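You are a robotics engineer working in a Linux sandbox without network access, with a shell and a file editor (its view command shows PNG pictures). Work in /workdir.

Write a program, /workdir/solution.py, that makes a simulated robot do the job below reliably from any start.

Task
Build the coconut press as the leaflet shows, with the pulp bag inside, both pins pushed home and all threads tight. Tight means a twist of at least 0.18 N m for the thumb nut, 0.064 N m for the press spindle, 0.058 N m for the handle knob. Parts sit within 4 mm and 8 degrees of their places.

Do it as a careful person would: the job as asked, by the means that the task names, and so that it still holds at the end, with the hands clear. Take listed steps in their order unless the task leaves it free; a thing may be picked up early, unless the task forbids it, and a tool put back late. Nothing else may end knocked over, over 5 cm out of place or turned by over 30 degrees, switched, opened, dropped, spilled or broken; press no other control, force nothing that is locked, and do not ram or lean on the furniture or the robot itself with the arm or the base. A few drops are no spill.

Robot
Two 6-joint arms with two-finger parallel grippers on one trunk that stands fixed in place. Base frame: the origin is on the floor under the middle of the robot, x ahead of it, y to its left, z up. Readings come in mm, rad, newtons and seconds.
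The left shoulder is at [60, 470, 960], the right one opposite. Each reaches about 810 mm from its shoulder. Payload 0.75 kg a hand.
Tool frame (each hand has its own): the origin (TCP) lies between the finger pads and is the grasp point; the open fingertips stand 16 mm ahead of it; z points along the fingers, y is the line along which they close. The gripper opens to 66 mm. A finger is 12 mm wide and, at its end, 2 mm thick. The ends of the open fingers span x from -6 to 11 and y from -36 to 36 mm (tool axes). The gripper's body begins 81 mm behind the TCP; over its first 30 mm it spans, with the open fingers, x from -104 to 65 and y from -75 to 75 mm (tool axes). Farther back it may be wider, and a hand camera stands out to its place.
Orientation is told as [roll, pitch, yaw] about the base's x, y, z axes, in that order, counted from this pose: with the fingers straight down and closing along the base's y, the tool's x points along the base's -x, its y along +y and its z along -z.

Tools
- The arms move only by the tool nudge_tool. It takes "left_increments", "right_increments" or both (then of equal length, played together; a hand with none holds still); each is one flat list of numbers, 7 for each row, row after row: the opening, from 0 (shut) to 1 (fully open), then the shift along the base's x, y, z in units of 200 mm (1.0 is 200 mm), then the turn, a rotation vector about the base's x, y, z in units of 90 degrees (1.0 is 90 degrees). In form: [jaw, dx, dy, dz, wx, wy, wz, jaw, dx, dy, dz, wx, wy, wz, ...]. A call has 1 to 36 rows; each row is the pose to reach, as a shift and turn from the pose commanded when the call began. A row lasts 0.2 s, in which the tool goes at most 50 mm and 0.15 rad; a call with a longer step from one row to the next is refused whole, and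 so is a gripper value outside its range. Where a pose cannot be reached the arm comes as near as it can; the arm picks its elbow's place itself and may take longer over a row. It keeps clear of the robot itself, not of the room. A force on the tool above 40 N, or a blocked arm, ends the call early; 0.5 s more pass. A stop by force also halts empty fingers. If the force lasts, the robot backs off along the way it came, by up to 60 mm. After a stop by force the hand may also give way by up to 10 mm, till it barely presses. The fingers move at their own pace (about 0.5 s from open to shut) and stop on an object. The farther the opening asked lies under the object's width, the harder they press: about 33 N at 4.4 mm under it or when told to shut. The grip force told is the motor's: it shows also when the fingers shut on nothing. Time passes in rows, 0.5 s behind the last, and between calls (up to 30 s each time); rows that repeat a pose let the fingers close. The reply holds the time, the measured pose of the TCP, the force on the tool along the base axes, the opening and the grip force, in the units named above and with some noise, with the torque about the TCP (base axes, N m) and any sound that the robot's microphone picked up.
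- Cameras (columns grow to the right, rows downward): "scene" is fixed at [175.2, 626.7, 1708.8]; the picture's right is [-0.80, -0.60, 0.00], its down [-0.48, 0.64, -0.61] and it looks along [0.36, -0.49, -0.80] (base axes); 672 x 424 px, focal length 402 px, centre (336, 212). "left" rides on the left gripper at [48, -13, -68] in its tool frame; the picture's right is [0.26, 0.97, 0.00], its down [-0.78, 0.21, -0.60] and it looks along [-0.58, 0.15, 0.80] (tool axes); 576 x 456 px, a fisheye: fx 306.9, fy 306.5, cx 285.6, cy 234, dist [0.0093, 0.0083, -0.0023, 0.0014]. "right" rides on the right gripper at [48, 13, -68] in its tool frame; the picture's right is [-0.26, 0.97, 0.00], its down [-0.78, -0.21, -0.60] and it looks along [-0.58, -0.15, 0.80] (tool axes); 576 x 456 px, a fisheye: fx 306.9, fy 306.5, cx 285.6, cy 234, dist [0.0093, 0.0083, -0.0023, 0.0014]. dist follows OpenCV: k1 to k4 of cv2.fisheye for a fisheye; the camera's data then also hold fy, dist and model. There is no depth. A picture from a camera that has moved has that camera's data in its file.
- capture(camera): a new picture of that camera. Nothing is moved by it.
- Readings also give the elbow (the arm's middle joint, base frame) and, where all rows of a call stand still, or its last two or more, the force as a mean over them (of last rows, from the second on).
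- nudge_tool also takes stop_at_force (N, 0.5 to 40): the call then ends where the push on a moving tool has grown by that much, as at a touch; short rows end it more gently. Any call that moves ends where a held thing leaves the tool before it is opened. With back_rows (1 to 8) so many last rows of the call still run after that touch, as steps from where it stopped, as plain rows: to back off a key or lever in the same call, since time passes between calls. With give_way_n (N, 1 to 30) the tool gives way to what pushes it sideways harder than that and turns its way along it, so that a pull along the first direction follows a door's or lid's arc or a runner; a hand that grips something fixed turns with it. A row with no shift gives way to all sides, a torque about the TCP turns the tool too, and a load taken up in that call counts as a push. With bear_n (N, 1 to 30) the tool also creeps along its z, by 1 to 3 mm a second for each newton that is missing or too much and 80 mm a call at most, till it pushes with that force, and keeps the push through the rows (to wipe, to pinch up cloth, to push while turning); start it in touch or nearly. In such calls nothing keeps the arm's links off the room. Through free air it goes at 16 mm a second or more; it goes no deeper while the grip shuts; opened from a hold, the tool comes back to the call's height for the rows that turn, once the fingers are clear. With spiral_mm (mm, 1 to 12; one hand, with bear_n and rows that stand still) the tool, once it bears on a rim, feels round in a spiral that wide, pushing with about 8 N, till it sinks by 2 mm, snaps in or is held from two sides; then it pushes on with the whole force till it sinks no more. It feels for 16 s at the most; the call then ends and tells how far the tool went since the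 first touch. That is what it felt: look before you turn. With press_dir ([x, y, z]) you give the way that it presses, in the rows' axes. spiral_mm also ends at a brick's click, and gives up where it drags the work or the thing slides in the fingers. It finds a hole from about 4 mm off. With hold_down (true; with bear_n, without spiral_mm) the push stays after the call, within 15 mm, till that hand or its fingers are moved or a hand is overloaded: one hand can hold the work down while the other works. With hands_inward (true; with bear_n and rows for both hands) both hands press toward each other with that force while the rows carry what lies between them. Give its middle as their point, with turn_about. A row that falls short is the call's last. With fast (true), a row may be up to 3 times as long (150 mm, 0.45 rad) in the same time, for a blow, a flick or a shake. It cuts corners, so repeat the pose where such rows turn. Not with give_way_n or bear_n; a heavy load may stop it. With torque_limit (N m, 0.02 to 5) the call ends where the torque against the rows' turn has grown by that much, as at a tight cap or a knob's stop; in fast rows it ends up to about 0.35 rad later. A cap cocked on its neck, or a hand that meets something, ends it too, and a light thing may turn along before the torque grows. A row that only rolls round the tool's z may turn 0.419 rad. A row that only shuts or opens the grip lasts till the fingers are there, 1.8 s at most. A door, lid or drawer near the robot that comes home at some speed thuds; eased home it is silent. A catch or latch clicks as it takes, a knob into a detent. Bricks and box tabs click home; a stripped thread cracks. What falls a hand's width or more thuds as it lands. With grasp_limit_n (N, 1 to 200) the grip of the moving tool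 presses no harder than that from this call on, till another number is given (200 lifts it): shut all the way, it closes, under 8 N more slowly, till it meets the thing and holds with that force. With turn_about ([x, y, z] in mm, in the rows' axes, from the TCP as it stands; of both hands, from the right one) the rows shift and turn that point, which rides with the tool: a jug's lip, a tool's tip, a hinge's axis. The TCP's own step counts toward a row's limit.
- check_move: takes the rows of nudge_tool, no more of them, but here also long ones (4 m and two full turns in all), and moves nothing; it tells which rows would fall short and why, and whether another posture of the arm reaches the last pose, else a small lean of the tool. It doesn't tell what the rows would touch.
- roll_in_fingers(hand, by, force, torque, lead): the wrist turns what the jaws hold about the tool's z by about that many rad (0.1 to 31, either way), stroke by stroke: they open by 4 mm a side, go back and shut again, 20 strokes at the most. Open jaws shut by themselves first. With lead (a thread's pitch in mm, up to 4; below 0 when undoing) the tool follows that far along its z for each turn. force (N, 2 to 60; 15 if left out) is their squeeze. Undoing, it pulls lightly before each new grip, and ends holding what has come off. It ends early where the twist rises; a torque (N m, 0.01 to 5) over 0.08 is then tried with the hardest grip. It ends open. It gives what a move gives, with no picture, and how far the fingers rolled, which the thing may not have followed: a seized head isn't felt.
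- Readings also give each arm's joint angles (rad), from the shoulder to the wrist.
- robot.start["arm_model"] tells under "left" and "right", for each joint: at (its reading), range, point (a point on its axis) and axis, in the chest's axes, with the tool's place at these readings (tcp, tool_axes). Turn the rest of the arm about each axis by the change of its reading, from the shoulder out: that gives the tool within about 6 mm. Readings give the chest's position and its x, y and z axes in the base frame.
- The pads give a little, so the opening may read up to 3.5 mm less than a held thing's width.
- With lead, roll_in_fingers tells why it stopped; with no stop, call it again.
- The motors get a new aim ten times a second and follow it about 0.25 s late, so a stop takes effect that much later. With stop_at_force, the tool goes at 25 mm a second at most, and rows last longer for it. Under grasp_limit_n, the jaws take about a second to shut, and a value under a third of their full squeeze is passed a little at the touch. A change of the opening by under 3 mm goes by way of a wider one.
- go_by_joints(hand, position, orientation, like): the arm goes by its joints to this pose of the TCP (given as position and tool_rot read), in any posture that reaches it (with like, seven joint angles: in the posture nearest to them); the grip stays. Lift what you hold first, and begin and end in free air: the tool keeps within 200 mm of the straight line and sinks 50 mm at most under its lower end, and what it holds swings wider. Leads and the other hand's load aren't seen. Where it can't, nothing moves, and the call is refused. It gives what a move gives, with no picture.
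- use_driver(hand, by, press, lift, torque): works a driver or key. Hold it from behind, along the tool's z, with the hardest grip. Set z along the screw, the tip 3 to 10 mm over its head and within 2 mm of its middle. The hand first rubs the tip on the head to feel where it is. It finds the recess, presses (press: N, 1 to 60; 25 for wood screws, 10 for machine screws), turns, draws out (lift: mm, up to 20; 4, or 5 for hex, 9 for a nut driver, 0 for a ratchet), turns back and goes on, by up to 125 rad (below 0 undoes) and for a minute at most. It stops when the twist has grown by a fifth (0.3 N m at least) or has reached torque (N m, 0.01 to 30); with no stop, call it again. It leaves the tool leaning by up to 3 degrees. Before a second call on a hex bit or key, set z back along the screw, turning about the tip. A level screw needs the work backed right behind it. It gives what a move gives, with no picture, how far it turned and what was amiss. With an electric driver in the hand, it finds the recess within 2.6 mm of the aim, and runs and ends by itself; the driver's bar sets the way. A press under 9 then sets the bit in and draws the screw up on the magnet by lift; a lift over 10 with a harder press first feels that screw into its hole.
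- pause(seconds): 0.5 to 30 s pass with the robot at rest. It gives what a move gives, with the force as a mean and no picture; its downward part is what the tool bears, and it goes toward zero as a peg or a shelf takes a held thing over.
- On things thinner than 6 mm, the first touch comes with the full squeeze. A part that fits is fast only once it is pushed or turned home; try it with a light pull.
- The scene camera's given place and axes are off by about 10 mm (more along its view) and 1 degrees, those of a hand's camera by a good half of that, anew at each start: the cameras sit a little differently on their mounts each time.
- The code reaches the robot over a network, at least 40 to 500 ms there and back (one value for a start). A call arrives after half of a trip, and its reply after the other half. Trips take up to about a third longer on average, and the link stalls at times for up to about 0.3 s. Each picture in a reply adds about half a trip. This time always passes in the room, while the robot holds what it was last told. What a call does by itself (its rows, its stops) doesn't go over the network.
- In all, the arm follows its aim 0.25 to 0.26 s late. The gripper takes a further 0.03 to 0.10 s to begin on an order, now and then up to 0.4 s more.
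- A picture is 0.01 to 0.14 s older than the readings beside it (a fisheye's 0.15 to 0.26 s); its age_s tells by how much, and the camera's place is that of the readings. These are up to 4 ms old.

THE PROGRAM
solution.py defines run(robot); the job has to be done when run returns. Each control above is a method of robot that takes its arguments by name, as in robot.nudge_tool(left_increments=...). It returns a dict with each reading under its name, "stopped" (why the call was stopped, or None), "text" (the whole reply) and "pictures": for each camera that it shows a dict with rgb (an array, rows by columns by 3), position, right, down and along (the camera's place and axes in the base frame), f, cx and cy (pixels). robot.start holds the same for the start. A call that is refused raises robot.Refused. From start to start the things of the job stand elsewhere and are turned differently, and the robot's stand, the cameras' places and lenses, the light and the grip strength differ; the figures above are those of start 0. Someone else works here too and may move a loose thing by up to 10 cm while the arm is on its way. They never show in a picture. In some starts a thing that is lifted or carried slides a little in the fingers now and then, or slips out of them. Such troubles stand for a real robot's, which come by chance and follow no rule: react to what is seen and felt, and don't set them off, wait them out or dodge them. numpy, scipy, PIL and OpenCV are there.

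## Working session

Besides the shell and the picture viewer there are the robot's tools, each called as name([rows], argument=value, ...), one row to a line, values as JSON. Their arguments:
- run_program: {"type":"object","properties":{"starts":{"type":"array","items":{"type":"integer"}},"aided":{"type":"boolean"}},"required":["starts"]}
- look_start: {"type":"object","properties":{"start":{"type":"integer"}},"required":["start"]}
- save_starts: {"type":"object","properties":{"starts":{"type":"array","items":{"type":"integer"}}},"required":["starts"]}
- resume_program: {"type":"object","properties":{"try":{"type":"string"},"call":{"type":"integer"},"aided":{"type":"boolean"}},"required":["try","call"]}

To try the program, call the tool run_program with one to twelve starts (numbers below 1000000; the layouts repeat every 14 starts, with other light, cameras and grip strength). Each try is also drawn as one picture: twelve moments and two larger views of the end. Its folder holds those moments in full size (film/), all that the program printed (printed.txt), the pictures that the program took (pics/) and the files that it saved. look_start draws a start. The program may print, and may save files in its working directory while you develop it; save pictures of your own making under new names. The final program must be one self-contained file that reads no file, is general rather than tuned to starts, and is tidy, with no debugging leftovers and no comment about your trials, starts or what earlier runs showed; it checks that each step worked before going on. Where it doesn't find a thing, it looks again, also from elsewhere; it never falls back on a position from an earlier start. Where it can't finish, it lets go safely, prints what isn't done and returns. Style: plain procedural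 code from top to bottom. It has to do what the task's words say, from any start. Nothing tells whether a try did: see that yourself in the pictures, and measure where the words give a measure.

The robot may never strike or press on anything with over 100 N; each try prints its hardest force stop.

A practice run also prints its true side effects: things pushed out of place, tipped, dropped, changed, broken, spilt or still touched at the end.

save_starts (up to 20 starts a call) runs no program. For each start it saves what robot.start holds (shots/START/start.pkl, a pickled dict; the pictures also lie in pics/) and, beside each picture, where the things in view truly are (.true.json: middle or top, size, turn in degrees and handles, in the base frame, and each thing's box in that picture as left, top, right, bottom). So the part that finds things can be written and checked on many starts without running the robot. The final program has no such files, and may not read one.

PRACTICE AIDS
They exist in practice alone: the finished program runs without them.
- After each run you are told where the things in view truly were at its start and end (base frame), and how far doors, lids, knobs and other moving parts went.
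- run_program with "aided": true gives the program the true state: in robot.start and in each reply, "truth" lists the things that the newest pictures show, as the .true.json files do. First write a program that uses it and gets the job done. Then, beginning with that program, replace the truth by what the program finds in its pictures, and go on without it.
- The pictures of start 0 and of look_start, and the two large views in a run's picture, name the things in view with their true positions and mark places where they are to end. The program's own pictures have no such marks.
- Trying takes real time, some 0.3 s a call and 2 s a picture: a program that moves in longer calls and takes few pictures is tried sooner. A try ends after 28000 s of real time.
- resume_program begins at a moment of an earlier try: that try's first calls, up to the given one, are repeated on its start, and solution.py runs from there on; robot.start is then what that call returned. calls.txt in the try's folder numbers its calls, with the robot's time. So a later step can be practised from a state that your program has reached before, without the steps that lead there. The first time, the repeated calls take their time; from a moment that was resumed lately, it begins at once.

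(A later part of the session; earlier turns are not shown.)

```bash
cd /workdir; cat > solution.py <<'E'
import numpy as np, time, os
from scipy.spatial.transform import Rotation as Rot
R0=np.diag([-1.,1,-1])
def pose(r,h): return np.array(r[h+'_position']), Rot.from_euler('xyz',r[h+'_tool_rot']).as_matrix()@R0
def ori(yaw,tilt,roll=0):
    return Rot.from_euler('z',yaw,degrees=True).as_matrix()@Rot.from_euler('y',-tilt,degrees=True).as_matrix()@Rot.from_euler('z',roll,degrees=True).as_matrix()@R0
def run(robot):
    print(os.getcwd(), os.listdir('.'))
    S={'r':robot.start}
    def go(h,p,R,jaw=1):
        p0,Rc=pose(S['r'],h)
        d=np.array(p)-p0; w=Rot.from_matrix(R@Rc.T).as_rotvec()
        n=int(max(np.linalg.norm(d)/40,np.linalg.norm(w)/0.13))+1
        rows=[]
        for i in range(1,n+1): rows+=[jaw,*(d*i/n/200),*(w*i/n/(np.pi/2))]
        t=time.time()
        S['r']=robot.nudge_tool(**{h+'_increments':[float(x) for x in rows]})
        print('real',time.time()-t, list(S['r']['pictures'].keys()));print(S['r']['text'])
    def cap(c):
        t=time.time(); r=robot.capture(camera=c); print('cap',time.time()-t,r['text'],list(r.keys()))
    go('left',[560,250,1050],ori(0,20))
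    cap('left')
    go('left',[700,280,980],ori(-10,25))
    cap('left')
    go('left',[740,200,940],ori(-20,35))
    cap('left')
    go('left',[740,300,940],ori(-10,35))
    cap('left')
    go('left',[740,380,940],ori(-10,35))
    cap('left')
    go('right',[450,-300,950],ori(20,-15))
    cap('right')
    cap('scene')
E
```

```text
(no output)
```

run_program(starts=[5], aided=true)

```text
start 5: the program ran to its end; ended at 8 s after 13 calls; force stops 0; side effects: none; picture: runs/003_start5/film.png
truly, at the start (base frame, mm): press base middle [461.0, 28.0, 775.0], turned -91.0 degrees; square column middle [526.0, -292.0, 839.0], turned -90.0 degrees; locking pin middle [351.0, -262.0, 766.0], turned -90.0 degrees; thick washer middle [488.0, -262.0, 753.0], turned -33.0 degrees; square column middle [526.0, -362.0, 839.0], turned -90.0 degrees; locking pin middle [351.0, -318.0, 766.0], turned -90.0 degrees; thick washer middle [490.0, -317.0, 753.0], turned 41.0 degrees; milk cup middle [288.0, 76.0, 756.0], turned -21.0 degrees; little sieve middle [395.0, 482.0, 752.0], turned 21.0 degrees; spouted pan middle [526.0, 415.0, 759.0], turned -170.0 degrees; drain dish middle [554.0, 244.0, 763.0], turned -90.0 degrees; perforated barrel middle [428.0, 238.0, 785.0], turned -90.0 degrees; pulp bag middle [372.0, -162.0, 777.0], turned -35.0 degrees; pressure disc middle [349.0, 347.0, 770.0], turned -81.0 degrees; cross bar middle [570.0, -315.0, 766.0], turned 90.0 degrees; turning handle middle [682.0, -279.0, 746.0], turned -51.0 degrees
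truly, at the end (base frame, mm): press base middle [461.0, 28.0, 775.0], turned -91.0 degrees; square column middle [526.0, -292.0, 839.0], turned -90.0 degrees; locking pin middle [351.0, -262.0, 766.0], turned -90.0 degrees; thick washer middle [488.0, -262.0, 753.0], turned -33.0 degrees; square column middle [526.0, -362.0, 839.0], turned -90.0 degrees; locking pin middle [351.0, -318.0, 766.0], turned -90.0 degrees; thick washer middle [490.0, -317.0, 753.0], turned 41.0 degrees; milk cup middle [288.0, 76.0, 756.0], turned -21.0 degrees; little sieve middle [395.0, 482.0, 752.0], turned 21.0 degrees; spouted pan middle [526.0, 415.0, 759.0], turned -170.0 degrees; drain dish middle [554.0, 244.0, 763.0], turned -90.0 degrees; perforated barrel middle [428.0, 238.0, 785.0], turned -90.0 degrees; pulp bag middle [372.0, -162.0, 777.0], turned -35.0 degrees; pressure disc middle [349.0, 347.0, 770.0], turned -81.0 degrees; cross bar middle [570.0, -315.0, 766.0], turned 90.0 degrees; turning handle middle [682.0, -279.0, 746.0], turned -51.0 degrees
ft_width: 66.0
left_gripper_force: 0.0
left_joint angles: [0.267, 1.222, 0.0, 0.023, -0.054, 1.302, 0.087]
left_elbow: [352.0, 390.0, 1007.0]
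right_position: [365.2, -203.6, 1038.6]
right_tool_rot: [-0.009, 0.007, 0.002]
right_contact_force: [-0.7, -1.0, -0.9]
right_moment: [0.12, -0.06, -0.01]
right_width: 66.0
right_gripper_force: 0.1
right_joint angles: [0.719, 0.164, 0.0, 1.435, 0.0, 1.555, 0.716]
right_elbow: [141.0, -399.0, 1245.8]
left joints allow a turn about the tool's z of: [3.142, -2.967]
chest position: [-0.1, -0.0, 959.9]
chest axes: [[1.0, 0.0, 0.0], [0.0, 1.0, 0.0], [0.0, 0.0, 1.0]]
cap 1.528144359588623 taken ['stopped', 'text', 'taken', 'truth', 'pictures']
real 1.310053825378418 []
t: 6.7
left_position: [747.5, 378.1, 931.3]
left_tool_rot: [-0.005, -0.566, -0.171]
left_contact_force: [-9.4, 0.9, -1.1]
left_moment: [0.02, -0.32, 0.06]
left_width: 66.0
left_gripper_force: 0.1
left_joint angles: [0.124, 1.229, 0.0, 0.019, 0.031, 1.332, -0.047]
left_elbow: [360.0, 432.1, 1005.0]
right_position: [365.2, -203.6, 1038.6]
right_tool_rot: [-0.009, 0.007, 0.002]
right_contact_force: [-0.4, -0.7, -0.7]
right_moment: [0.11, -0.05, 0.0]
right_width: 66.0
right_gripper_force: 0.2
right_joint angles: [0.719, 0.164, 0.0, 1.435, -0.002, 1.555, 0.716]
right_elbow: [141.0, -399.0, 1245.8]
left joints allow a turn about the tool's z of: [2.967, -3.142]
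chest position: [-0.1, -0.0, 959.9]
chest axes: [[1.0, 0.0, 0.0], [0.0, 1.0, 0.0], [0.0, 0.0, 1.0]]
cap 1.2051818370819092 taken ['stopped', 'text', 'taken', 'truth', 'pictures']
real 1.1108872890472412 []
t: 8.2
left_position: [747.3, 377.8, 930.8]
left_tool_rot: [-0.007, -0.564, -0.171]
left_contact_force: [-6.9, 0.5, -1.2]
left_moment: [0.02, -0.25, 0.06]
left_width: 66.0
left_gripper_force: 0.1
left_joint angles: [0.124, 1.229, 0.0, 0.019, 0.033, 1.332, -0.049]
left_elbow: [359.9, 432.9, 1005.1]
right_position: [447.2, -298.8, 955.6]
right_tool_rot: [0.016, 0.255, 0.344]
right_contact_force: [-13.1, -6.0, -2.8]
right_moment: [0.21, -0.2, -0.07]
right_width: 66.0
right_gripper_force: 0.1
right_joint angles: [0.403, 0.431, 0.0, 1.337, 0.03, 1.628, 0.058]
right_elbow: [225.0, -399.8, 1208.0]
right joints allow a turn about the tool's z of: [2.967, -2.967]
chest position: [-0.1, -0.0, 959.9]
chest axes: [[1.0, 0.0, 0.0], [0.0, 1.0, 0.0], [0.0, 0.0, 1.0]]
cap 1.200260877609253 taken ['stopped', 'text', 'taken', 'truth', 'pictures']
cap 0.6028711795806885 taken ['stopped', 'text', 'taken', 'truth', 'pictures']
```

```bash
cd /workdir; ls -R runs/003_start5; head -30 runs/003_start5/printed.txt; cat runs/003_start5/calls.txt | cut -c1-200
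```

```text
runs/003_start5:
calls.txt
film
film.png
pics
printed.txt
solution.py

runs/003_start5/film:
00_0s.png
01_0s.png
02_5s.png
03_5s.png
04_5s.png
05_5s.png
06_8s.png
07_8s.png
08_8s.png
09_8s.png
10_8s.png
11_8s.png

runs/003_start5/pics:
000_left.json
000_left.png
000_right.json
000_right.png
000_scene.json
000_scene.png
002_left.json
002_left.png
004_left.json
004_left.png
006_left.json
006_left.png
009_left.json
009_left.png
011_left.json
011_left.png
013_right.json
013_right.png
014_scene.json
014_scene.png
/workdir/runs/003_start5 ['.link', 'solution.py', 'printed.txt', 'pics']
real 1.3633644580841064 []
t: 2.0
left_position: [555.5, 248.7, 1052.7]
left_tool_rot: [-0.007, -0.337, 0.0]
left_contact_force: [-17.1, 7.9, -6.2]
left_moment: [0.0, 0.34, 0.05]
left_width: 66.0
left_gripper_force: 0.1
left_joint angles: [0.473, 0.454, 0.0, 0.991, -0.148, 1.393, 0.476]
left_elbow: [225.1, 386.1, 1203.9]
right_position: [365.2, -203.6, 1038.6]
right_tool_rot: [-0.007, 0.007, 0.002]
right_contact_force: [0.2, -1.2, -1.8]
right_moment: [0.18, -0.07, 0.0]
right_width: 66.0
right_gripper_force: 0.1
right_joint angles: [0.717, 0.164, 0.0, 1.435, 0.0, 1.555, 0.716]
right_elbow: [141.0, -399.0, 1245.8]
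left joints allow a turn about the tool's z of: [3.491, -2.443]
chest position: [-0.1, -0.0, 959.9]
chest axes: [[1.0, 0.0, 0.0], [0.0, 1.0, 0.0], [0.0, 0.0, 1.0]]
cap 1.4472770690917969 taken ['stopped', 'text', 'taken', 'truth', 'pictures']
real 1.4452807903289795 []
t: 3.6
left_position: [679.1, 276.7, 987.3]
left_tool_rot: [-0.005, -0.419, -0.147]
left_contact_force: [-5.1, 1.3, 0.9]
left_moment: [0.06, -0.04, 0.05]
left_width: 66.0
1 2.0 s nudge_tool
2 2.0 s capture
3 3.6 s nudge_tool
4 3.6 s capture
5 4.4 s nudge_tool
6 4.5 s capture
7 5.5 s nudge_tool
8 5.5 s capture
9 6.7 s nudge_tool
10 6.8 s capture
11 8.2 s nudge_tool
12 8.2 s capture
13 8.3 s capture
```

View /workdir/runs/003_start5/film.png

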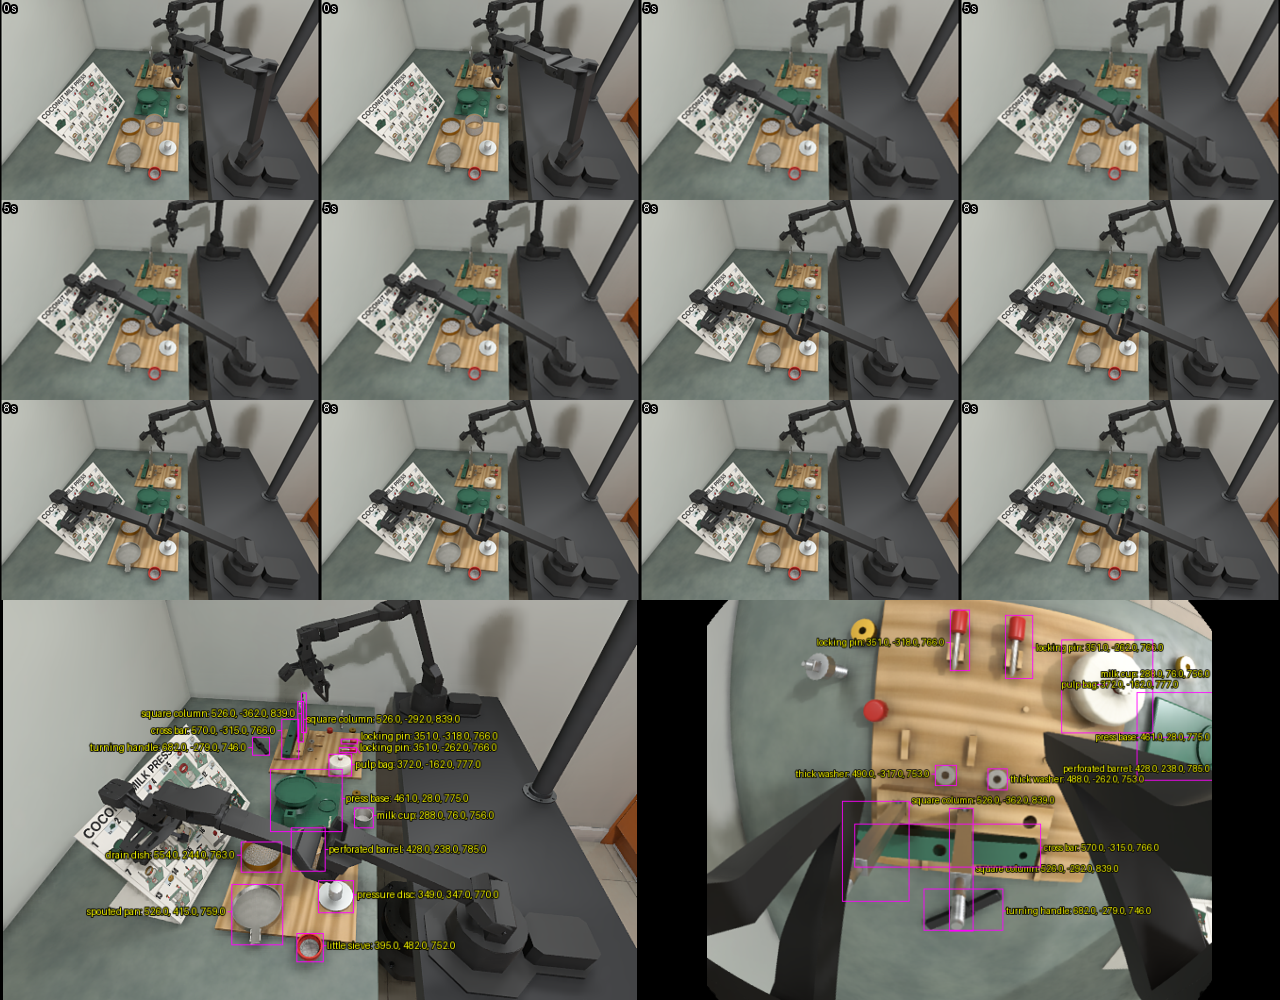

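```bash
cd /workdir; python3 -c "
from PIL import Image
ims=[Image.open(f'runs/003_start5/pics/{n}_left.png').rotate(180) for n in ['004','006','009','011']]
m=Image.new('RGB',(576*2,456*2))
for i,im in enumerate(ims): m.paste(im,((i%2)*576,(i//2)*456))
m=m.resize((1728,1368),Image.LANCZOS);m.save('pics/leaf.png')"
```

```text
(no output)
```

View /workdir/pics/leaf.png

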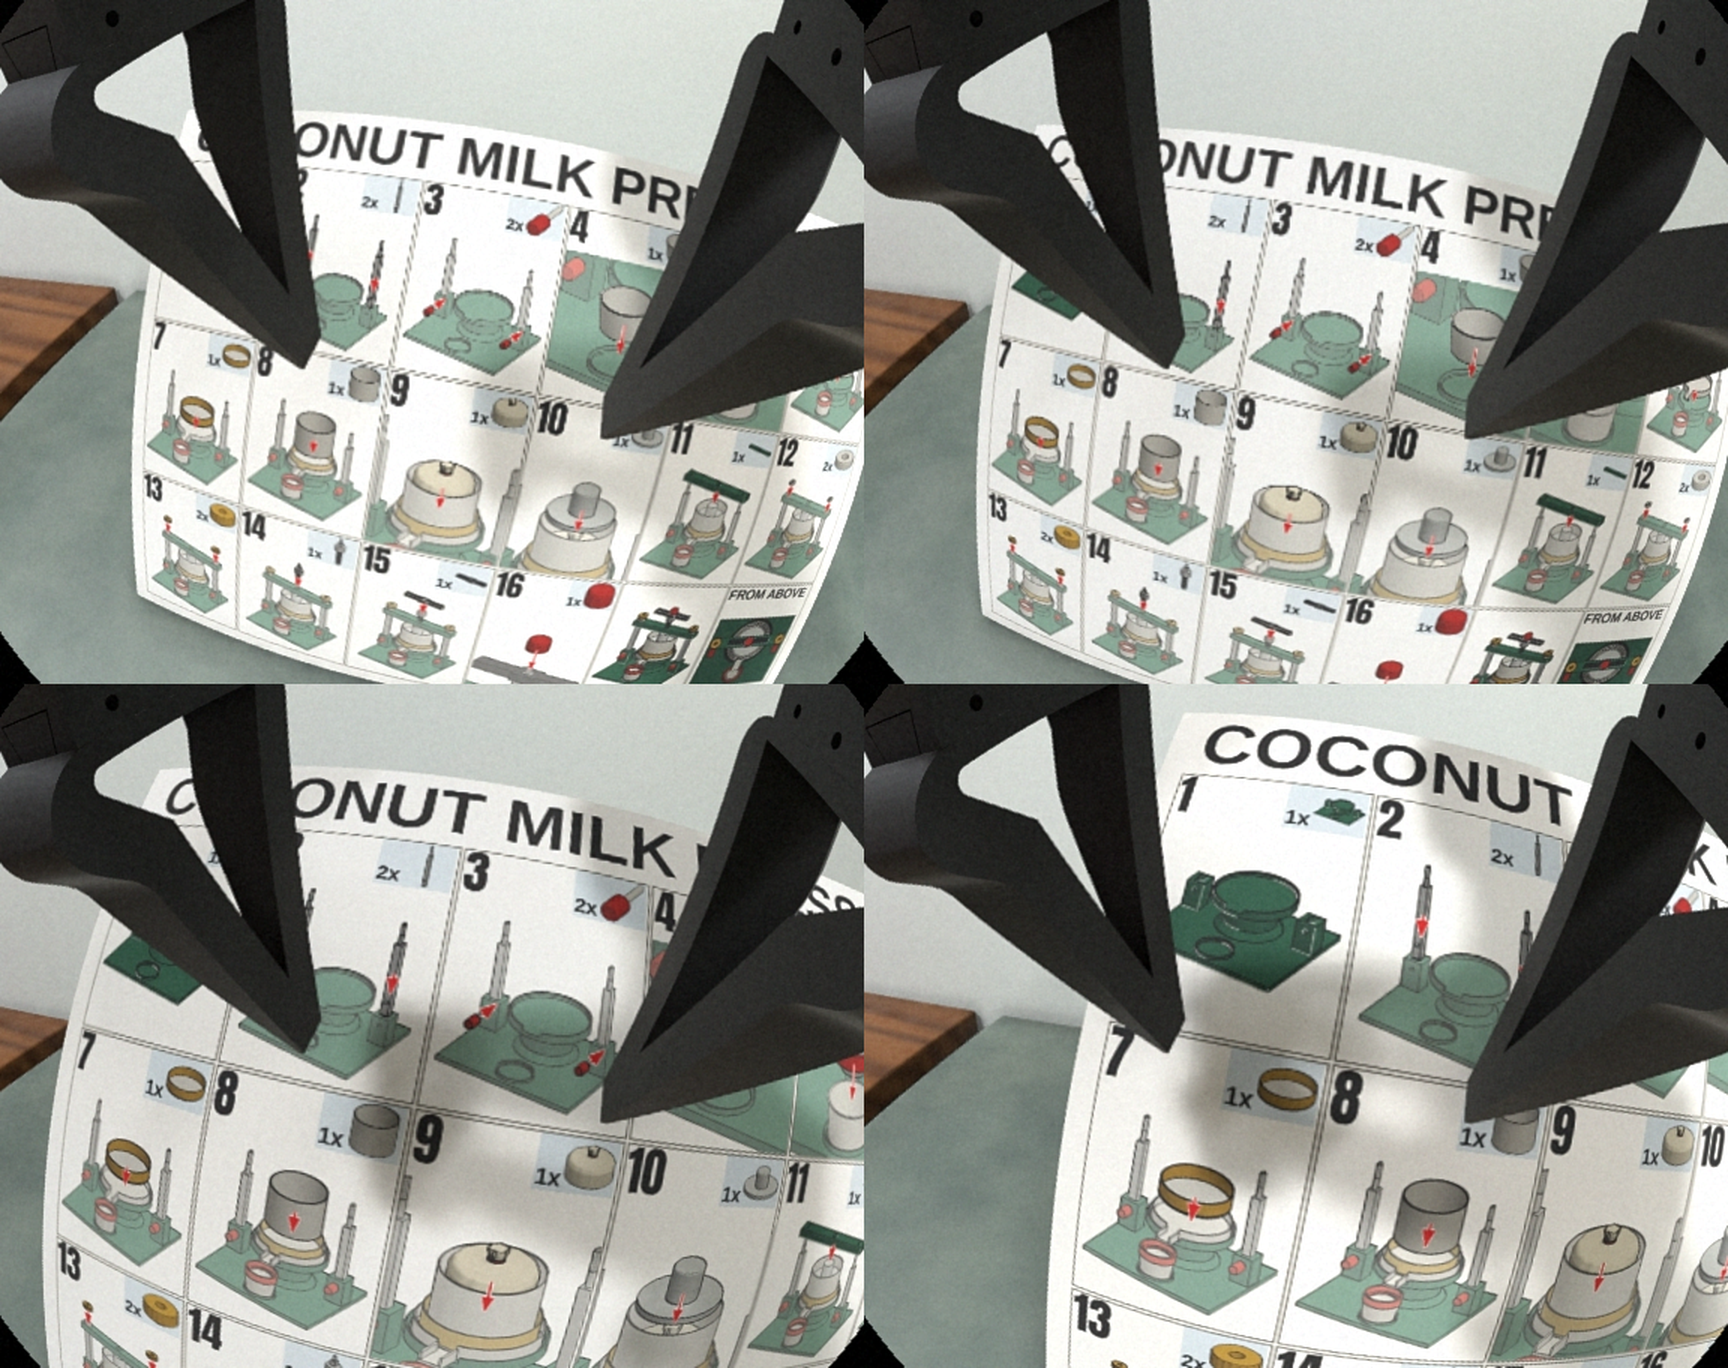

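```bash
mkdir -p /workdir/dev; cd /workdir
cat > dev/kin.py <<'E'
import numpy as np
from scipy.spatial.transform import Rotation as Rot
R0=np.diag([-1.,1,-1])
SH={'left':np.array([60.,470,960]),'right':np.array([60.,-470,960])}
SG={'left':-1,'right':1}
def rx(a): c,s=np.cos(a),np.sin(a); return np.array([[1,0,0],[0,c,-s],[0,s,c]])
def ry(a): c,s=np.cos(a),np.sin(a); return np.array([[c,0,s],[0,1,0],[-s,0,c]])
def rz(a): c,s=np.cos(a),np.sin(a); return np.array([[c,-s,0],[s,c,0],[0,0,1]])
def rv(w): return Rot.from_rotvec(w).as_matrix()
def lg(R): return Rot.from_matrix(R).as_rotvec()
RT=ry(np.pi/2)
def fk(h,q,full=False):
    q=np.array(q,float)
    if len(q)==7: q=q[[0,1,3,4,5,6]]
    s=SG[h]; P=[];A=[]
    R=rz(s*q[0]); p=SH[h].copy(); P.append(p);A.append(s*R[:,2])
    R=R@ry(q[1]); P.append(p);A.append(R[:,1])
    p=p+R@[60,0,300]; R=R@ry(q[2]-np.pi/2); P.append(p);A.append(R[:,1])
    p=p+R@[300,0,0]; R=R@rx(s*q[3]); P.append(p);A.append(s*R[:,0])
    R=R@ry(q[4]); P.append(p);A.append(R[:,1])
    R=R@rx(s*q[5]); P.append(p);A.append(s*R[:,0])
    p=p+R@[199.7,0,0]
    if full: return p,R@RT,np.array(P),np.array(A)
    return p,R@RT
def ik(h,p,R):
    s=SG[h]; w=p-199.7*R[:,2]-SH[h]
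    psi=np.arctan2(w[1],w[0]); r=np.hypot(w[0],w[1]); d=np.linalg.norm(w)
    a=np.hypot(60,300); b=300; off=np.arctan2(60,300)
    c=np.clip((d*d-a*a-b*b)/(2*a*b),-1,1); e=np.arccos(c)
    q2=np.pi/2-np.arctan2(w[2],r)-np.arctan2(b*np.sin(e),a+b*np.cos(e))-off
    q3=e+off
    M=(rz(psi)@ry(q2+q3-np.pi/2)).T@R@RT.T
    q5=np.arccos(np.clip(M[0,0],-1,1)); q4=np.arctan2(M[1,0],-M[2,0]); q6=np.arctan2(M[0,1],M[0,2])
    return np.array([s*psi,q2,q3,s*q4,q5,s*q6]),d
def pose(r,h): return np.array(r[h+'_position']), Rot.from_euler('xyz',r[h+'_tool_rot']).as_matrix()@R0
def ori(yaw,tilt,roll=0):
    return rz(np.radians(yaw))@ry(-np.radians(tilt))@rz(np.radians(roll))@R0
def azim(h,p): return np.degrees(np.arctan2(p[1]-SH[h][1],p[0]-SH[h][0]))
if __name__=='__main__':
    import pickle
    for s in range(3):
        d=pickle.load(open(f'/workdir/shots/{s}/start.pkl','rb'))
        for h in SH:
            q=d['arm_model'][h]['at']; p,R=fk(h,q); p1,R1=pose(d,h)
            print(p-p1,lg(R@R1.T),ik(h,p1,R1)[0]-np.array(q)[[0,1,3,4,5,6]])
            c=d['pictures'][h]; print(R1.T@(c['position']-p1),(R1.T@c['along']).round(4),(R1.T@c['right']).round(4),c['f'],c['fy'],c['cx'],c['cy'],c['dist'])
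E
python3 dev/kin.py
cat > solution.py <<'E'
import sys; sys.path.insert(0,'/workdir/dev')
from kin import *
import time,pickle
np.set_printoptions(precision=2,suppress=True,linewidth=200)
def run(robot):
    print('T0',time.time())
    S={'r':robot.start}; h='right'
    C=list(pose(robot.start,h))
    def send(path,jaw=1,**kw):
        rows=[]
        for p,R in path: rows+=[jaw,*((p-C[0])/200),*(lg(R@C[1].T)/(np.pi/2))]
        t=time.time();t0=S['r']['t']
        r=S['r']=robot.nudge_tool(**{h+'_increments':[float(x) for x in rows]},**kw)
        C[:]=path[-1]; rep('%.1f/%.1f'%(time.time()-t,r['t']-t0))
    def rep(s):
        r=S['r'];p,R=pose(r,h); q=np.array(r[h+'_joint angles'])[[0,1,3,4,5,6]]
        print(s,'cmd',C[0],'e',p-C[0],np.degrees(lg(R@C[1].T)),'dq',(1000*(q-ik(h,*C)[0])).round(0),'F',r[h+'_contact_force'],r['stopped'])
    def line(p,R):
        p=np.array(p,float);d=p-C[0]; w=lg(R@C[1].T)
        n=int(max(np.linalg.norm(d)/40,np.linalg.norm(w)/0.13))+1
        return [(C[0]+d*i/n,rv(w*i/n)@C[1]) for i in range(1,n+1)]
    def pause():
        S['r']=robot.pause(seconds=0.5); rep('pause')
    P=np.array([460.,-100,900]);R=ori(azim(h,P),15)
    print(robot.check_move(right_increments=[1,0.5,0,0,0,0,0,1,2,0,0,0,0,0]))
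    send(line(P,R)); pause(); pause()
    for ax in range(3):
        for k in [1,2,3,4,2,0,-2,-4,0]:
            send(line(P+k*np.eye(3)[ax],R))
    q=ik(h,P,R)[0]
    for amp in [(12,-9,6,-3),(20,-16,12,-8,4),(10,-8,6,-4,2),(-10,8,-6,4,-2)]:
        send([fk(h,q+a*0.001*np.array([1,1,-1,1,1,1])) for a in amp]+[(P,R)])
    print('T1',time.time())
E
```

```text
[ 0.17825137 -0.4598307   0.15244003] [ 0.00060295  0.0001462  -0.00074156] [-0.00027059 -0.00230153  0.0037343   0.00018346 -0.00202776  0.00048878]
[ 47.25395651 -11.7734371  -68.41710146] [-0.5766  0.1537  0.8025] [ 2.568e-01  9.665e-01 -7.000e-04] 306.9 306.5 285.6 234.0 [ 0.0093  0.0083 -0.0023  0.0014]
[0.30444807 0.30014926 0.01100167] [-8.80858170e-05  1.00923075e-03  6.92803084e-04] [ 0.00046708 -0.00203779  0.00272621 -0.00071242 -0.00140039  0.0010784 ]
[ 47.53940858  11.18966198 -67.86660516] [-0.576  -0.1526  0.803 ] [-2.552e-01  9.668e-01  6.000e-04] 306.9 306.5 285.6 234.0 [ 0.0093  0.0083 -0.0023  0.0014]
[ 0.23478376 -0.37395583 -0.03564843] [-0.00043675  0.00115177 -0.0013281 ] [ 0.00041611 -0.00201134  0.00299256 -0.00115827 -0.00132779  0.0017068 ]
[ 46.97905683 -11.47986021 -68.41550284] [-0.5766  0.1521  0.8027] [2.560e-01 9.667e-01 7.000e-04] 306.9 306.5 285.6 234.0 [ 0.0093  0.0083 -0.0023  0.0014]
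[ 0.14158647  0.07476052 -0.03371567] [0.0004258  0.00139783 0.00031327] [ 0.00069425 -0.00107485  0.0013472  -0.00122977 -0.0010457   0.00105183]
[ 47.82875688  11.31485369 -67.84772731] [-0.5762 -0.1528  0.8029] [-2.560e-01  9.667e-01  1.000e-04] 306.9 306.5 285.6 234.0 [ 0.0093  0.0083 -0.0023  0.0014]
[ 0.05319744 -0.57660712 -0.0649804 ] [ 1.30728275e-03  1.21679999e-03 -3.24479251e-05] [-0.00063533 -0.00320989  0.00454203 -0.00016061 -0.00311192 -0.00060943]
[ 47.95413796 -11.81170181 -68.38753068] [-0.5753  0.1528  0.8036] [ 0.2565  0.9665 -0.    ] 306.9 306.5 285.6 234.0 [ 0.0093  0.0083 -0.0023  0.0014]
[0.09117062 0.12183536 0.06085567] [ 1.99075667e-04 -1.26963512e-04 -7.27778307e-05] [-5.10012880e-05 -3.77082633e-04  6.98591828e-04 -7.15819120e-05
 -9.59308225e-05 -1.28815714e-04]
[ 47.18941215  10.81845841 -67.85543706] [-0.5762 -0.1546  0.8025] [-0.257   0.9663  0.0016] 306.9 306.5 285.6 234.0 [ 0.0093  0.0083 -0.0023  0.0014]
```

run_program(starts=[5,3,0])

```text
start 5: the program ran to its end; ended at 31 s after 35 calls; force stops 0; side effects: none; picture: runs/004_start5/film.png
truly, at the start (base frame, mm): press base middle [461.0, 28.0, 775.0], turned -91.0 degrees; square column middle [526.0, -292.0, 839.0], turned -90.0 degrees; locking pin middle [351.0, -262.0, 766.0], turned -90.0 degrees; thick washer middle [488.0, -262.0, 753.0], turned -33.0 degrees; square column middle [526.0, -362.0, 839.0], turned -90.0 degrees; locking pin middle [351.0, -318.0, 766.0], turned -90.0 degrees; thick washer middle [490.0, -317.0, 753.0], turned 41.0 degrees; milk cup middle [288.0, 76.0, 756.0], turned -21.0 degrees; little sieve middle [395.0, 482.0, 752.0], turned 21.0 degrees; spouted pan middle [526.0, 415.0, 759.0], turned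 -170.0 degrees; drain dish middle [554.0, 244.0, 763.0], turned -90.0 degrees; perforated barrel middle [428.0, 238.0, 785.0], turned -90.0 degrees; pulp bag middle [372.0, -162.0, 777.0], turned -35.0 degrees; pressure disc middle [349.0, 347.0, 770.0], turned -81.0 degrees; cross bar middle [570.0, -315.0, 766.0], turned 90.0 degrees; turning handle middle [682.0, -279.0, 746.0], turned -51.0 degrees
truly, at the end (base frame, mm): press base middle [461.0, 28.0, 775.0], turned -91.0 degrees; square column middle [526.0, -292.0, 839.0], turned -90.0 degrees; locking pin middle [351.0, -262.0, 766.0], turned -90.0 degrees; thick washer middle [488.0, -262.0, 753.0], turned -33.0 degrees; square column middle [526.0, -362.0, 839.0], turned -90.0 degrees; locking pin middle [351.0, -318.0, 766.0], turned -90.0 degrees; thick washer middle [490.0, -317.0, 753.0], turned 41.0 degrees; milk cup middle [288.0, 76.0, 756.0], turned -21.0 degrees; little sieve middle [395.0, 482.0, 752.0], turned 21.0 degrees; spouted pan middle [526.0, 415.0, 759.0], turned -170.0 degrees; drain dish middle [554.0, 244.0, 763.0], turned -90.0 degrees; perforated barrel middle [428.0, 238.0, 785.0], turned -90.0 degrees; pulp bag middle [372.0, -162.0, 777.0], turned -35.0 degrees; pressure disc middle [349.0, 347.0, 770.0], turned -81.0 degrees; cross bar middle [570.0, -315.0, 766.0], turned 90.0 degrees; turning handle middle [682.0, -279.0, 746.0], turned -51.0 degrees
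4.  15.  -1. -14.] F [-10.8, -10.5, -1.3] None
0.5/0.7 cmd [460. -96. 900.] e [-1.7 -3.4  0.6] [0.34 0.61 0.09] dq [ -7. -10.  15.  16.  -1. -16.] F [-10.6, -11.1, -1.1] None
0.5/0.8 cmd [460. -98. 900.] e [-1.7 -1.3  0.7] [0.34 0.61 0.09] dq [ -4.  -5.   7.  15.   3. -12.] F [-3.9, -4.8, 0.3] None
0.5/0.7 cmd [ 460. -100.  900.] e [-2.7 -0.3 -1.2] [0.22 0.74 0.09] dq [-1. -0.  4. 14.  4. -9.] F [4.4, 4.3, 2.7] None
0.5/0.8 cmd [ 460. -102.  900.] e [-2.4 -0.1 -2.7] [0.11 0.94 0.05] dq [-1.  4.  1. 13.  7. -7.] F [5.7, 5.7, 2.6] None
0.9/0.8 cmd [ 460. -104.  900.] e [-2.2 -0.5 -5.5] [-0.21  1.04 -0.05] dq [-2.  9. -0. 12.  7. -7.] F [7.6, 6.9, 3.1] None
0.5/0.7 cmd [ 460. -100.  900.] e [-2.4 -4.  -4.5] [-0.09  0.99  0.08] dq [ -6.  -0.  14.  14.   0. -12.] F [-7.9, -7.6, -2.2] None
0.5/0.8 cmd [ 460. -100.  901.] e [-2.8 -3.8 -5.3] [-0.17  1.08  0.07] dq [ -6.   1.  14.  14.   1. -12.] F [-7.5, -7.5, -2.4] None
0.5/0.7 cmd [ 460. -100.  902.] e [-2.7 -3.2 -5.6] [-0.09  0.99  0.08] dq [ -4.   2.  14.  14.  -1. -12.] F [-8.7, -8.0, -3.1] None
0.5/0.8 cmd [ 460. -100.  903.] e [-2.9 -3.4 -6.4] [-0.17  1.08  0.07] dq [ -4.   3.  13.  14.  -1. -12.] F [-7.3, -6.4, -2.7] None
0.5/0.8 cmd [ 460. -100.  904.] e [-2.9 -3.3 -7.2] [-0.17  1.08  0.07] dq [ -4.   4.  15.  14.  -4. -12.] F [-7.5, -6.2, -2.9] None
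0.5/0.7 cmd [ 460. -100.  902.] e [-2.9 -3.  -5.1] [-0.17  1.08  0.07] dq [ -4.   2.  12.  14.   2. -12.] F [-6.3, -6.5, -1.1] None
1.0/0.8 cmd [ 460. -100.  900.] e [-2.2 -2.4 -2.8] [0.03 0.87 0.13] dq [ -4.   2.   9.  14.   4. -12.] F [0.2, 0.4, 1.8] None
0.5/0.7 cmd [ 460. -100.  898.] e [-1.6 -1.6 -0.7] [0.14 0.66 0.06] dq [ -4.  -1.   5.  14.   4. -12.] F [2.2, 0.8, 3.1] None
0.5/0.8 cmd [ 460. -100.  896.] e [-1.1 -1.1  1.3] [0.3  0.57 0.08] dq [ -4.  -3.   2.  14.   6. -12.] F [1.6, 0.9, 3.9] None
0.5/0.7 cmd [ 460. -100.  900.] e [-1.6 -1.5 -2.9] [0.18 0.62 0.06] dq [ -4.   2.   9.  14.  -3. -12.] F [-3.2, -3.7, -0.4] None
0.9/1.6 cmd [ 460. -100.  900.] e [-2.4 -2.2 -3.5] [0.07 0.91 0.09] dq [ -4.   2.   9.  16.   0. -12.] F [-4.2, -2.6, -0.2] None
1.4/1.7 cmd [ 460. -100.  900.] e [-2.1 -2.3 -4. ] [0.31 0.97 0.09] dq [ -6.   2.  13.  21.  -3. -16.] F [-8.0, -6.2, -1.6] None
1.9/1.8 cmd [ 460. -100.  900.] e [-2.3 -1.8 -4. ] [0.31 0.97 0.09] dq [ -4.   2.  11.  19.  -3. -14.] F [-3.9, -2.9, -2.2] None
1.2/1.8 cmd [ 460. -100.  900.] e [-3.  -2.6 -5.1] [0.15 0.98 0.12] dq [ -6.   2.  14.  19.  -3. -14.] F [-4.4, -4.1, -1.6] None
T1 1797985866.3148232

start 3: the program ran to its end; ended at 38 s after 35 calls; force stops 0; side effects: none; picture: runs/004_start3/film.png
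truly, at the start (base frame, mm): press base middle [511.0, 28.0, 775.0], turned -90.0 degrees; square column middle [576.0, -292.0, 839.0], turned -90.0 degrees; locking pin middle [401.0, -262.0, 766.0], turned -90.0 degrees; thick washer middle [643.0, -270.0, 753.0], turned 51.0 degrees; square column middle [576.0, -362.0, 839.0], turned -90.0 degrees; locking pin middle [401.0, -318.0, 766.0], turned -90.0 degrees; thick washer middle [624.0, -394.0, 753.0], turned 145.0 degrees; milk cup middle [369.0, 319.0, 766.0], turned -1.0 degrees; little sieve middle [367.0, 240.0, 762.0], turned -59.0 degrees; spouted pan middle [591.0, 455.0, 759.0], turned -96.0 degrees; drain dish middle [605.0, 248.0, 763.0], turned -89.0 degrees; perforated barrel middle [479.0, 239.0, 785.0], turned -89.0 degrees; pulp bag middle [398.0, -174.0, 777.0], turned -90.0 degrees; pressure disc middle [382.0, 482.0, 766.0], turned 61.0 degrees; cross bar middle [693.0, -266.0, 760.0], turned 65.0 degrees; turning handle middle [491.0, -176.0, 756.0], turned -116.0 degrees
truly, at the end (base frame, mm): press base middle [511.0, 28.0, 775.0], turned -90.0 degrees; square column middle [576.0, -292.0, 839.0], turned -90.0 degrees; locking pin middle [401.0, -262.0, 766.0], turned -90.0 degrees; thick washer middle [643.0, -270.0, 753.0], turned 51.0 degrees; square column middle [576.0, -362.0, 839.0], turned -90.0 degrees; locking pin middle [401.0, -318.0, 766.0], turned -90.0 degrees; thick washer middle [624.0, -394.0, 753.0], turned 145.0 degrees; milk cup middle [369.0, 319.0, 766.0], turned -1.0 degrees; little sieve middle [367.0, 240.0, 762.0], turned -59.0 degrees; spouted pan middle [591.0, 455.0, 759.0], turned -96.0 degrees; drain dish middle [605.0, 248.0, 763.0], turned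 -89.0 degrees; perforated barrel middle [479.0, 239.0, 785.0], turned -89.0 degrees; pulp bag middle [398.0, -174.0, 777.0], turned -90.0 degrees; pressure disc middle [382.0, 482.0, 766.0], turned 61.0 degrees; cross bar middle [693.0, -266.0, 760.0], turned 65.0 degrees; turning handle middle [491.0, -176.0, 756.0], turned -116.0 degrees
10.] F [-12.9, -12.5, -2.4] None
0.7/0.9 cmd [460. -96. 900.] e [-0.4 -3.6 -2. ] [ 0.37  0.17 -0.09] dq [ -7.  -6.  20.  11. -14. -12.] F [-12.5, -12.8, -1.3] None
1.1/1.0 cmd [460. -98. 900.] e [-0.2 -1.3 -2.1] [ 0.37  0.17 -0.09] dq [-4. -0.  8. 10. -8. -8.] F [-1.3, -0.1, 1.5] None
0.5/0.9 cmd [ 460. -100.  900.] e [-0.3 -0.3 -2.8] [ 0.21  0.34 -0.04] dq [-2.  5.  4.  9. -7. -5.] F [4.3, 5.0, 3.4] None
0.6/1.0 cmd [ 460. -102.  900.] e [-1.1 -0.2 -5.2] [0.02 0.55 0.02] dq [-1.  9.  3.  8. -5. -4.] F [6.6, 7.5, 3.1] None
0.6/0.9 cmd [ 460. -104.  900.] e [-0.9 -0.2 -7.3] [-0.13  0.72  0.02] dq [-2. 14.  2.  7. -3. -5.] F [7.6, 8.0, 2.3] None
0.6/0.9 cmd [ 460. -100.  900.] e [-0.9 -4.3 -7.4] [-0.13  0.72  0.02] dq [ -8.   5.  18.   9. -12. -12.] F [-0.8, -2.7, -0.2] None
0.6/1.0 cmd [ 460. -100.  901.] e [-0.9 -4.1 -8.3] [-0.13  0.72 -0.1 ] dq [ -8.   6.  19.   9. -15. -10.] F [-4.5, -3.7, -2.1] None
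1.0/1.0 cmd [ 460. -100.  902.] e [-1.1 -4.1 -9.2] [-0.13  0.72 -0.1 ] dq [ -6.   7.  21.   9. -15. -10.] F [-5.4, -5.4, -2.3] None
0.6/1.0 cmd [ 460. -100.  903.] e [ -1.4  -4.2 -10.1] [-0.21  0.8  -0.1 ] dq [ -6.   8.  20.   9. -15. -10.] F [-4.9, -5.2, -3.8] None
0.5/0.9 cmd [ 460. -100.  904.] e [-1.1 -3.9 -9.5] [-0.21  0.8  -0.1 ] dq [ -6.   9.  17.   9. -12. -10.] F [-8.7, -7.7, -3.1] None
0.6/1.0 cmd [ 460. -100.  902.] e [-1.  -3.6 -7.2] [-0.21  0.8  -0.1 ] dq [ -6.   7.  14.   9.  -6. -10.] F [-5.5, -5.1, -0.9] None
0.6/0.9 cmd [ 460. -100.  900.] e [-0.6 -3.1 -4.9] [-0.06  0.63  0.02] dq [ -6.   5.   9.   9.  -5. -10.] F [-2.3, -3.7, 0.8] None
0.7/1.0 cmd [ 460. -100.  898.] e [ 0.  -2.2 -2.8] [ 0.14  0.42 -0.04] dq [-6.  2.  7.  9. -3. -9.] F [0.9, 0.0, 2.8] None
1.1/0.9 cmd [ 460. -100.  896.] e [ 0.6 -1.2 -0.6] [ 0.33  0.21 -0.04] dq [-4.  0.  4.  9. -4. -9.] F [0.7, 1.0, 3.4] None
0.6/1.0 cmd [ 460. -100.  900.] e [ 0.5 -1.3 -4.8] [ 0.33  0.21 -0.04] dq [ -4.   5.  11.   9. -15.  -9.] F [2.2, 0.9, 0.4] None
1.2/1.8 cmd [ 460. -100.  900.] e [-0.1 -2.4 -5.2] [-0.02  0.35  0.2 ] dq [ -4.   5.   9.   7.  -8. -10.] F [-4.9, -5.4, -0.9] None
1.2/1.9 cmd [ 460. -100.  900.] e [-1.2 -3.3 -7.6] [0.1  0.62 0.16] dq [ -6.   5.  18.  12. -14. -14.] F [-2.8, -3.6, -1.2] None
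2.1/2.0 cmd [ 460. -100.  900.] e [-2.2 -2.1 -6.4] [-0.05  0.95  0.08] dq [ -4.   5.  13.  12.  -5. -10.] F [-7.9, -7.1, -3.1] None
1.3/1.9 cmd [ 460. -100.  900.] e [-0.4 -2.3 -6.2] [ 0.1   0.46 -0.1 ] dq [ -6.   5.  13.  10. -10.  -9.] F [-5.4, -5.4, -0.4] None
T1 1797985868.5271213

start 0: the program ran to its end; ended at 31 s after 35 calls; force stops 0; side effects: none; picture: runs/004_start0/film.png
truly, at the start (base frame, mm): press base middle [609.0, 31.0, 775.0], turned 7.0 degrees; square column middle [626.0, -292.0, 839.0], turned -90.0 degrees; locking pin middle [451.0, -262.0, 766.0], turned -90.0 degrees; thick washer middle [700.0, -364.0, 753.0], turned -147.0 degrees; square column middle [626.0, -362.0, 839.0], turned -90.0 degrees; locking pin middle [451.0, -318.0, 766.0], turned -90.0 degrees; thick washer middle [435.0, -2.0, 743.0], turned 174.0 degrees; milk cup middle [381.0, 415.0, 762.0], turned -155.0 degrees; little sieve middle [497.0, 500.0, 752.0], turned 132.0 degrees; spouted pan middle [643.0, 458.0, 759.0], turned 151.0 degrees; drain dish middle [654.0, 244.0, 763.0], turned -90.0 degrees; perforated barrel middle [494.0, 241.0, 785.0], turned 2.0 degrees; pulp bag middle [423.0, 84.0, 767.0], turned -179.0 degrees; pressure disc middle [481.0, 403.0, 770.0], turned -90.0 degrees; cross bar middle [753.0, -333.0, 755.0], turned -60.0 degrees; turning handle middle [564.0, -341.0, 764.0], turned 71.0 degrees
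truly, at the end (base frame, mm): press base middle [609.0, 31.0, 775.0], turned 7.0 degrees; square column middle [626.0, -292.0, 839.0], turned -90.0 degrees; locking pin middle [451.0, -262.0, 766.0], turned -90.0 degrees; thick washer middle [700.0, -364.0, 753.0], turned -147.0 degrees; square column middle [626.0, -362.0, 839.0], turned -90.0 degrees; locking pin middle [451.0, -318.0, 766.0], turned -90.0 degrees; thick washer middle [435.0, -2.0, 743.0], turned 174.0 degrees; milk cup middle [381.0, 415.0, 762.0], turned -155.0 degrees; little sieve middle [497.0, 500.0, 752.0], turned 132.0 degrees; spouted pan middle [643.0, 458.0, 759.0], turned 151.0 degrees; drain dish middle [654.0, 244.0, 763.0], turned -90.0 degrees; perforated barrel middle [494.0, 241.0, 785.0], turned 2.0 degrees; pulp bag middle [423.0, 84.0, 767.0], turned -179.0 degrees; pressure disc middle [481.0, 403.0, 770.0], turned -90.0 degrees; cross bar middle [753.0, -333.0, 755.0], turned -60.0 degrees; turning handle middle [564.0, -341.0, 764.0], turned 71.0 degrees
 F [-12.9, -11.4, -3.5] None
0.5/0.8 cmd [460. -96. 900.] e [-3.5 -4.1 -2.2] [0.22 0.74 0.15] dq [ -5. -10.  25.  18.  -7. -16.] F [-13.6, -11.3, -1.5] None
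0.5/0.7 cmd [460. -98. 900.] e [-3.4 -2.  -2.1] [0.22 0.74 0.15] dq [ -2.  -5.  17.  17.  -3. -12.] F [-7.8, -7.3, -0.9] None
0.5/0.8 cmd [ 460. -100.  900.] e [-2.8 -0.9 -2.2] [0.22 0.74 0.15] dq [ -1.  -0.   9.  16.   0. -10.] F [-2.2, -1.2, 0.3] None
0.5/0.7 cmd [ 460. -102.  900.] e [-2.3 -0.3 -3.6] [0.15 0.82 0.21] dq [ -1.   4.   5.  15.   2. -11.] F [7.9, 7.0, 3.9] None
1.0/0.8 cmd [ 460. -104.  900.] e [-3.2 -1.1 -7. ] [-0.17  1.08  0.19] dq [ -2.   9.   9.  14.  -0. -10.] F [9.6, 8.4, 2.1] None
0.5/0.7 cmd [ 460. -100.  900.] e [-3.6 -4.6 -7. ] [-0.17  1.08  0.19] dq [ -6.  -0.  25.  16.  -7. -16.] F [-7.8, -7.7, -2.9] None
0.5/0.8 cmd [ 460. -100.  901.] e [-3.9 -4.5 -8.1] [-0.24  1.16  0.19] dq [ -6.   1.  24.  16.  -8. -16.] F [-7.9, -8.3, -4.1] None
0.4/0.7 cmd [ 460. -100.  902.] e [-4.1 -4.7 -8.9] [-0.24  1.16  0.19] dq [ -6.   2.  26.  16.  -8. -16.] F [-9.2, -7.8, -3.5] None
0.4/0.8 cmd [ 460. -100.  903.] e [-3.7 -4.5 -8.4] [-0.24  1.16  0.19] dq [ -6.   3.  22.  16.  -6. -16.] F [-10.1, -9.7, -4.0] None
0.5/0.7 cmd [ 460. -100.  904.] e [-3.5 -4.  -8.5] [-0.24  1.16  0.19] dq [ -6.   4.  20.  16.  -7. -16.] F [-10.6, -10.5, -4.7] None
0.5/0.8 cmd [ 460. -100.  902.] e [-3.4 -3.9 -6.3] [-0.17  1.08  0.19] dq [ -6.   2.  17.  16.  -1. -16.] F [-5.4, -5.4, -0.8] None
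0.9/0.7 cmd [ 460. -100.  900.] e [-2.4 -3.  -3.6] [0.07 0.83 0.19] dq [ -6.  -0.  14.  16.  -1. -16.] F [2.4, 2.1, 2.1] None
0.5/0.8 cmd [ 460. -100.  898.] e [-1.7 -2.4 -1.7] [0.14 0.66 0.18] dq [ -6.  -3.  10.  16.  -2. -16.] F [3.4, 3.7, 1.2] None
0.5/0.7 cmd [ 460. -100.  896.] e [-1.2 -1.9  0.3] [0.34 0.45 0.18] dq [ -6.  -5.   7.  16.   1. -16.] F [3.9, 4.9, 3.9] None
0.5/0.8 cmd [ 460. -100.  900.] e [-1.9 -2.6 -4.1] [0.18 0.7  0.19] dq [ -6.  -0.  14.  16.  -7. -16.] F [-3.2, -3.2, -1.4] None
0.9/1.5 cmd [ 460. -100.  900.] e [-1.8 -2.5 -3.5] [0.23 0.9  0.12] dq [ -6.  -0.  13.  17.  -3. -17.] F [3.4, 2.8, 2.3] None
1.1/1.8 cmd [ 460. -100.  900.] e [-1.3 -2.3 -2.8] [0.19 0.86 0.34] dq [ -6.   2.   7.  19.   0. -21.] F [5.0, 3.9, 2.0] None
1.9/1.7 cmd [ 460. -100.  900.] e [-3.3 -3.  -4.8] [-0.13  1.12  0.09] dq [ -4.   2.  13.  16.   4. -12.] F [-5.4, -5.0, -1.8] None
1.5/1.8 cmd [ 460. -100.  900.] e [-2.2 -2.6 -4.8] [0.02 0.79 0.29] dq [ -4.   2.  13.  16.  -3. -16.] F [2.5, 2.0, 1.0] None
T1 1797985864.9835706
```

```bash
cd /workdir; head -16 runs/004_start5/printed.txt | cut -c1-900; grep -h T0 runs/004_*/printed.txt; ls runs/004_start5
```

```text
T0 1797985843.4068933
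{'stopped': None, 'text': 'right hand would fall short: row 2 (row 2: the arm is stretched; short by 240.0 mm and 0.0 rad; no clear posture reaches the last pose from here)', 'right hand would fall short': 'row 2 (row 2: the arm is stretched; short by 240.0 mm and 0.0 rad; no clear posture reaches the last pose from here)', 'pictures': {}}
1.1/2.0 cmd [ 460. -100.  900.] e [-4.4 -4.6  2.8] [ 0.03  0.87 -0.21] dq [ -4. -17.  18.  12.  11.  -7.] F [-9.8, -8.8, -0.4] None
pause cmd [ 460. -100.  900.] e [-3.6 -4.   2.8] [ 0.07  0.75 -0.11] dq [ -4. -14.  14.  12.   9.  -7.] F [-9.9, -9.5, 0.9] None
pause cmd [ 460. -100.  900.] e [-3.4 -3.8  2.9] [ 0.07  0.75 -0.11] dq [ -4. -14.  14.  12.   9.  -7.] F [-9.2, -8.5, 1.3] None
0.5/0.8 cmd [ 461. -100.  900.] e [-2.8 -2.4  2.5] [ 0.22  0.58 -0.11] dq [ -3. -10.  10.  12.   7.  -7.] F [-12.0, -10.5, -1.0] None
0.5/0.7 cmd [ 462. -100.  900.] e [-3.5 -2.1  2.4] [ 0.22  0.58 -0.05] dq [ -2. -10.  12.  11.   5.  -7.] F [-11.9, -10.5, -0.4] None
0.9/0.8 cmd [ 463. -100.  900.] e [-4.2 -2.   2.1] [0.26 0.54 0.01] dq [ -0. -13.  15.  13.   4.  -5.] F [-11.7, -10.2, -0.5] None
0.5/0.7 cmd [ 464. -100.  900.] e [-3.5 -2.   2.2] [0.34 0.45 0.01] dq [ -3. -13.  14.  12.   2.  -8.] F [-12.8, -10.8, -1.1] None
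0.5/0.8 cmd [ 462. -100.  900.] e [-1.4 -1.9  1.9] [0.34 0.45 0.01] dq [ -6.  -7.   5.  13.   5. -11.] F [-4.8, -4.9, 2.2] None
0.5/0.8 cmd [ 460. -100.  900.] e [ 0.4 -2.2  1. ] [0.26 0.54 0.01] dq [ -8.  -0.  -1.  14.   7. -14.] F [4.1, 3.4, 3.5] None
0.5/0.7 cmd [ 458. -100.  900.] e [-0.1 -1.5 -0.8] [0.11 0.78 0.08] dq [ -5.   5.  -5.  15.  10. -13.] F [5.9, 3.1, 2.8] None
0.6/0.8 cmd [ 456. -100.  900.] e [-0.7 -1.8 -4.5] [-0.05  1.03  0.09] dq [ -7.  10.  -2.  16.   7. -13.] F [6.2, 5.1, 1.8] None
0.5/0.7 cmd [ 460. -100.  900.] e [-3.3 -1.2 -2.4] [0.15 0.82 0.03] dq [-1. -0.  9. 14.  2. -9.] F [-10.6, -9.0, -2.1] None
0.9/0.8 cmd [460. -99. 900.] e [-2.7 -2.  -1.8] [0.22 0.74 0.03] dq [ -4.  -3.  11.  14.   0. -11.] F [-10.6, -9.4, -1.6] None
0.5/0.7 cmd [460. -98. 900.] e [-2.5 -2.8 -1.4] [0.22 0.74 0.03] dq [ -5.  -5.  14.  15.  -1. -12.] F [-10.6, -9.8, -2.2] None
T0 1797985842.9910963
T0 1797985842.053742
T0 1797985843.4068933
calls.txt
film
film.png
pics
printed.txt
solution.py
```

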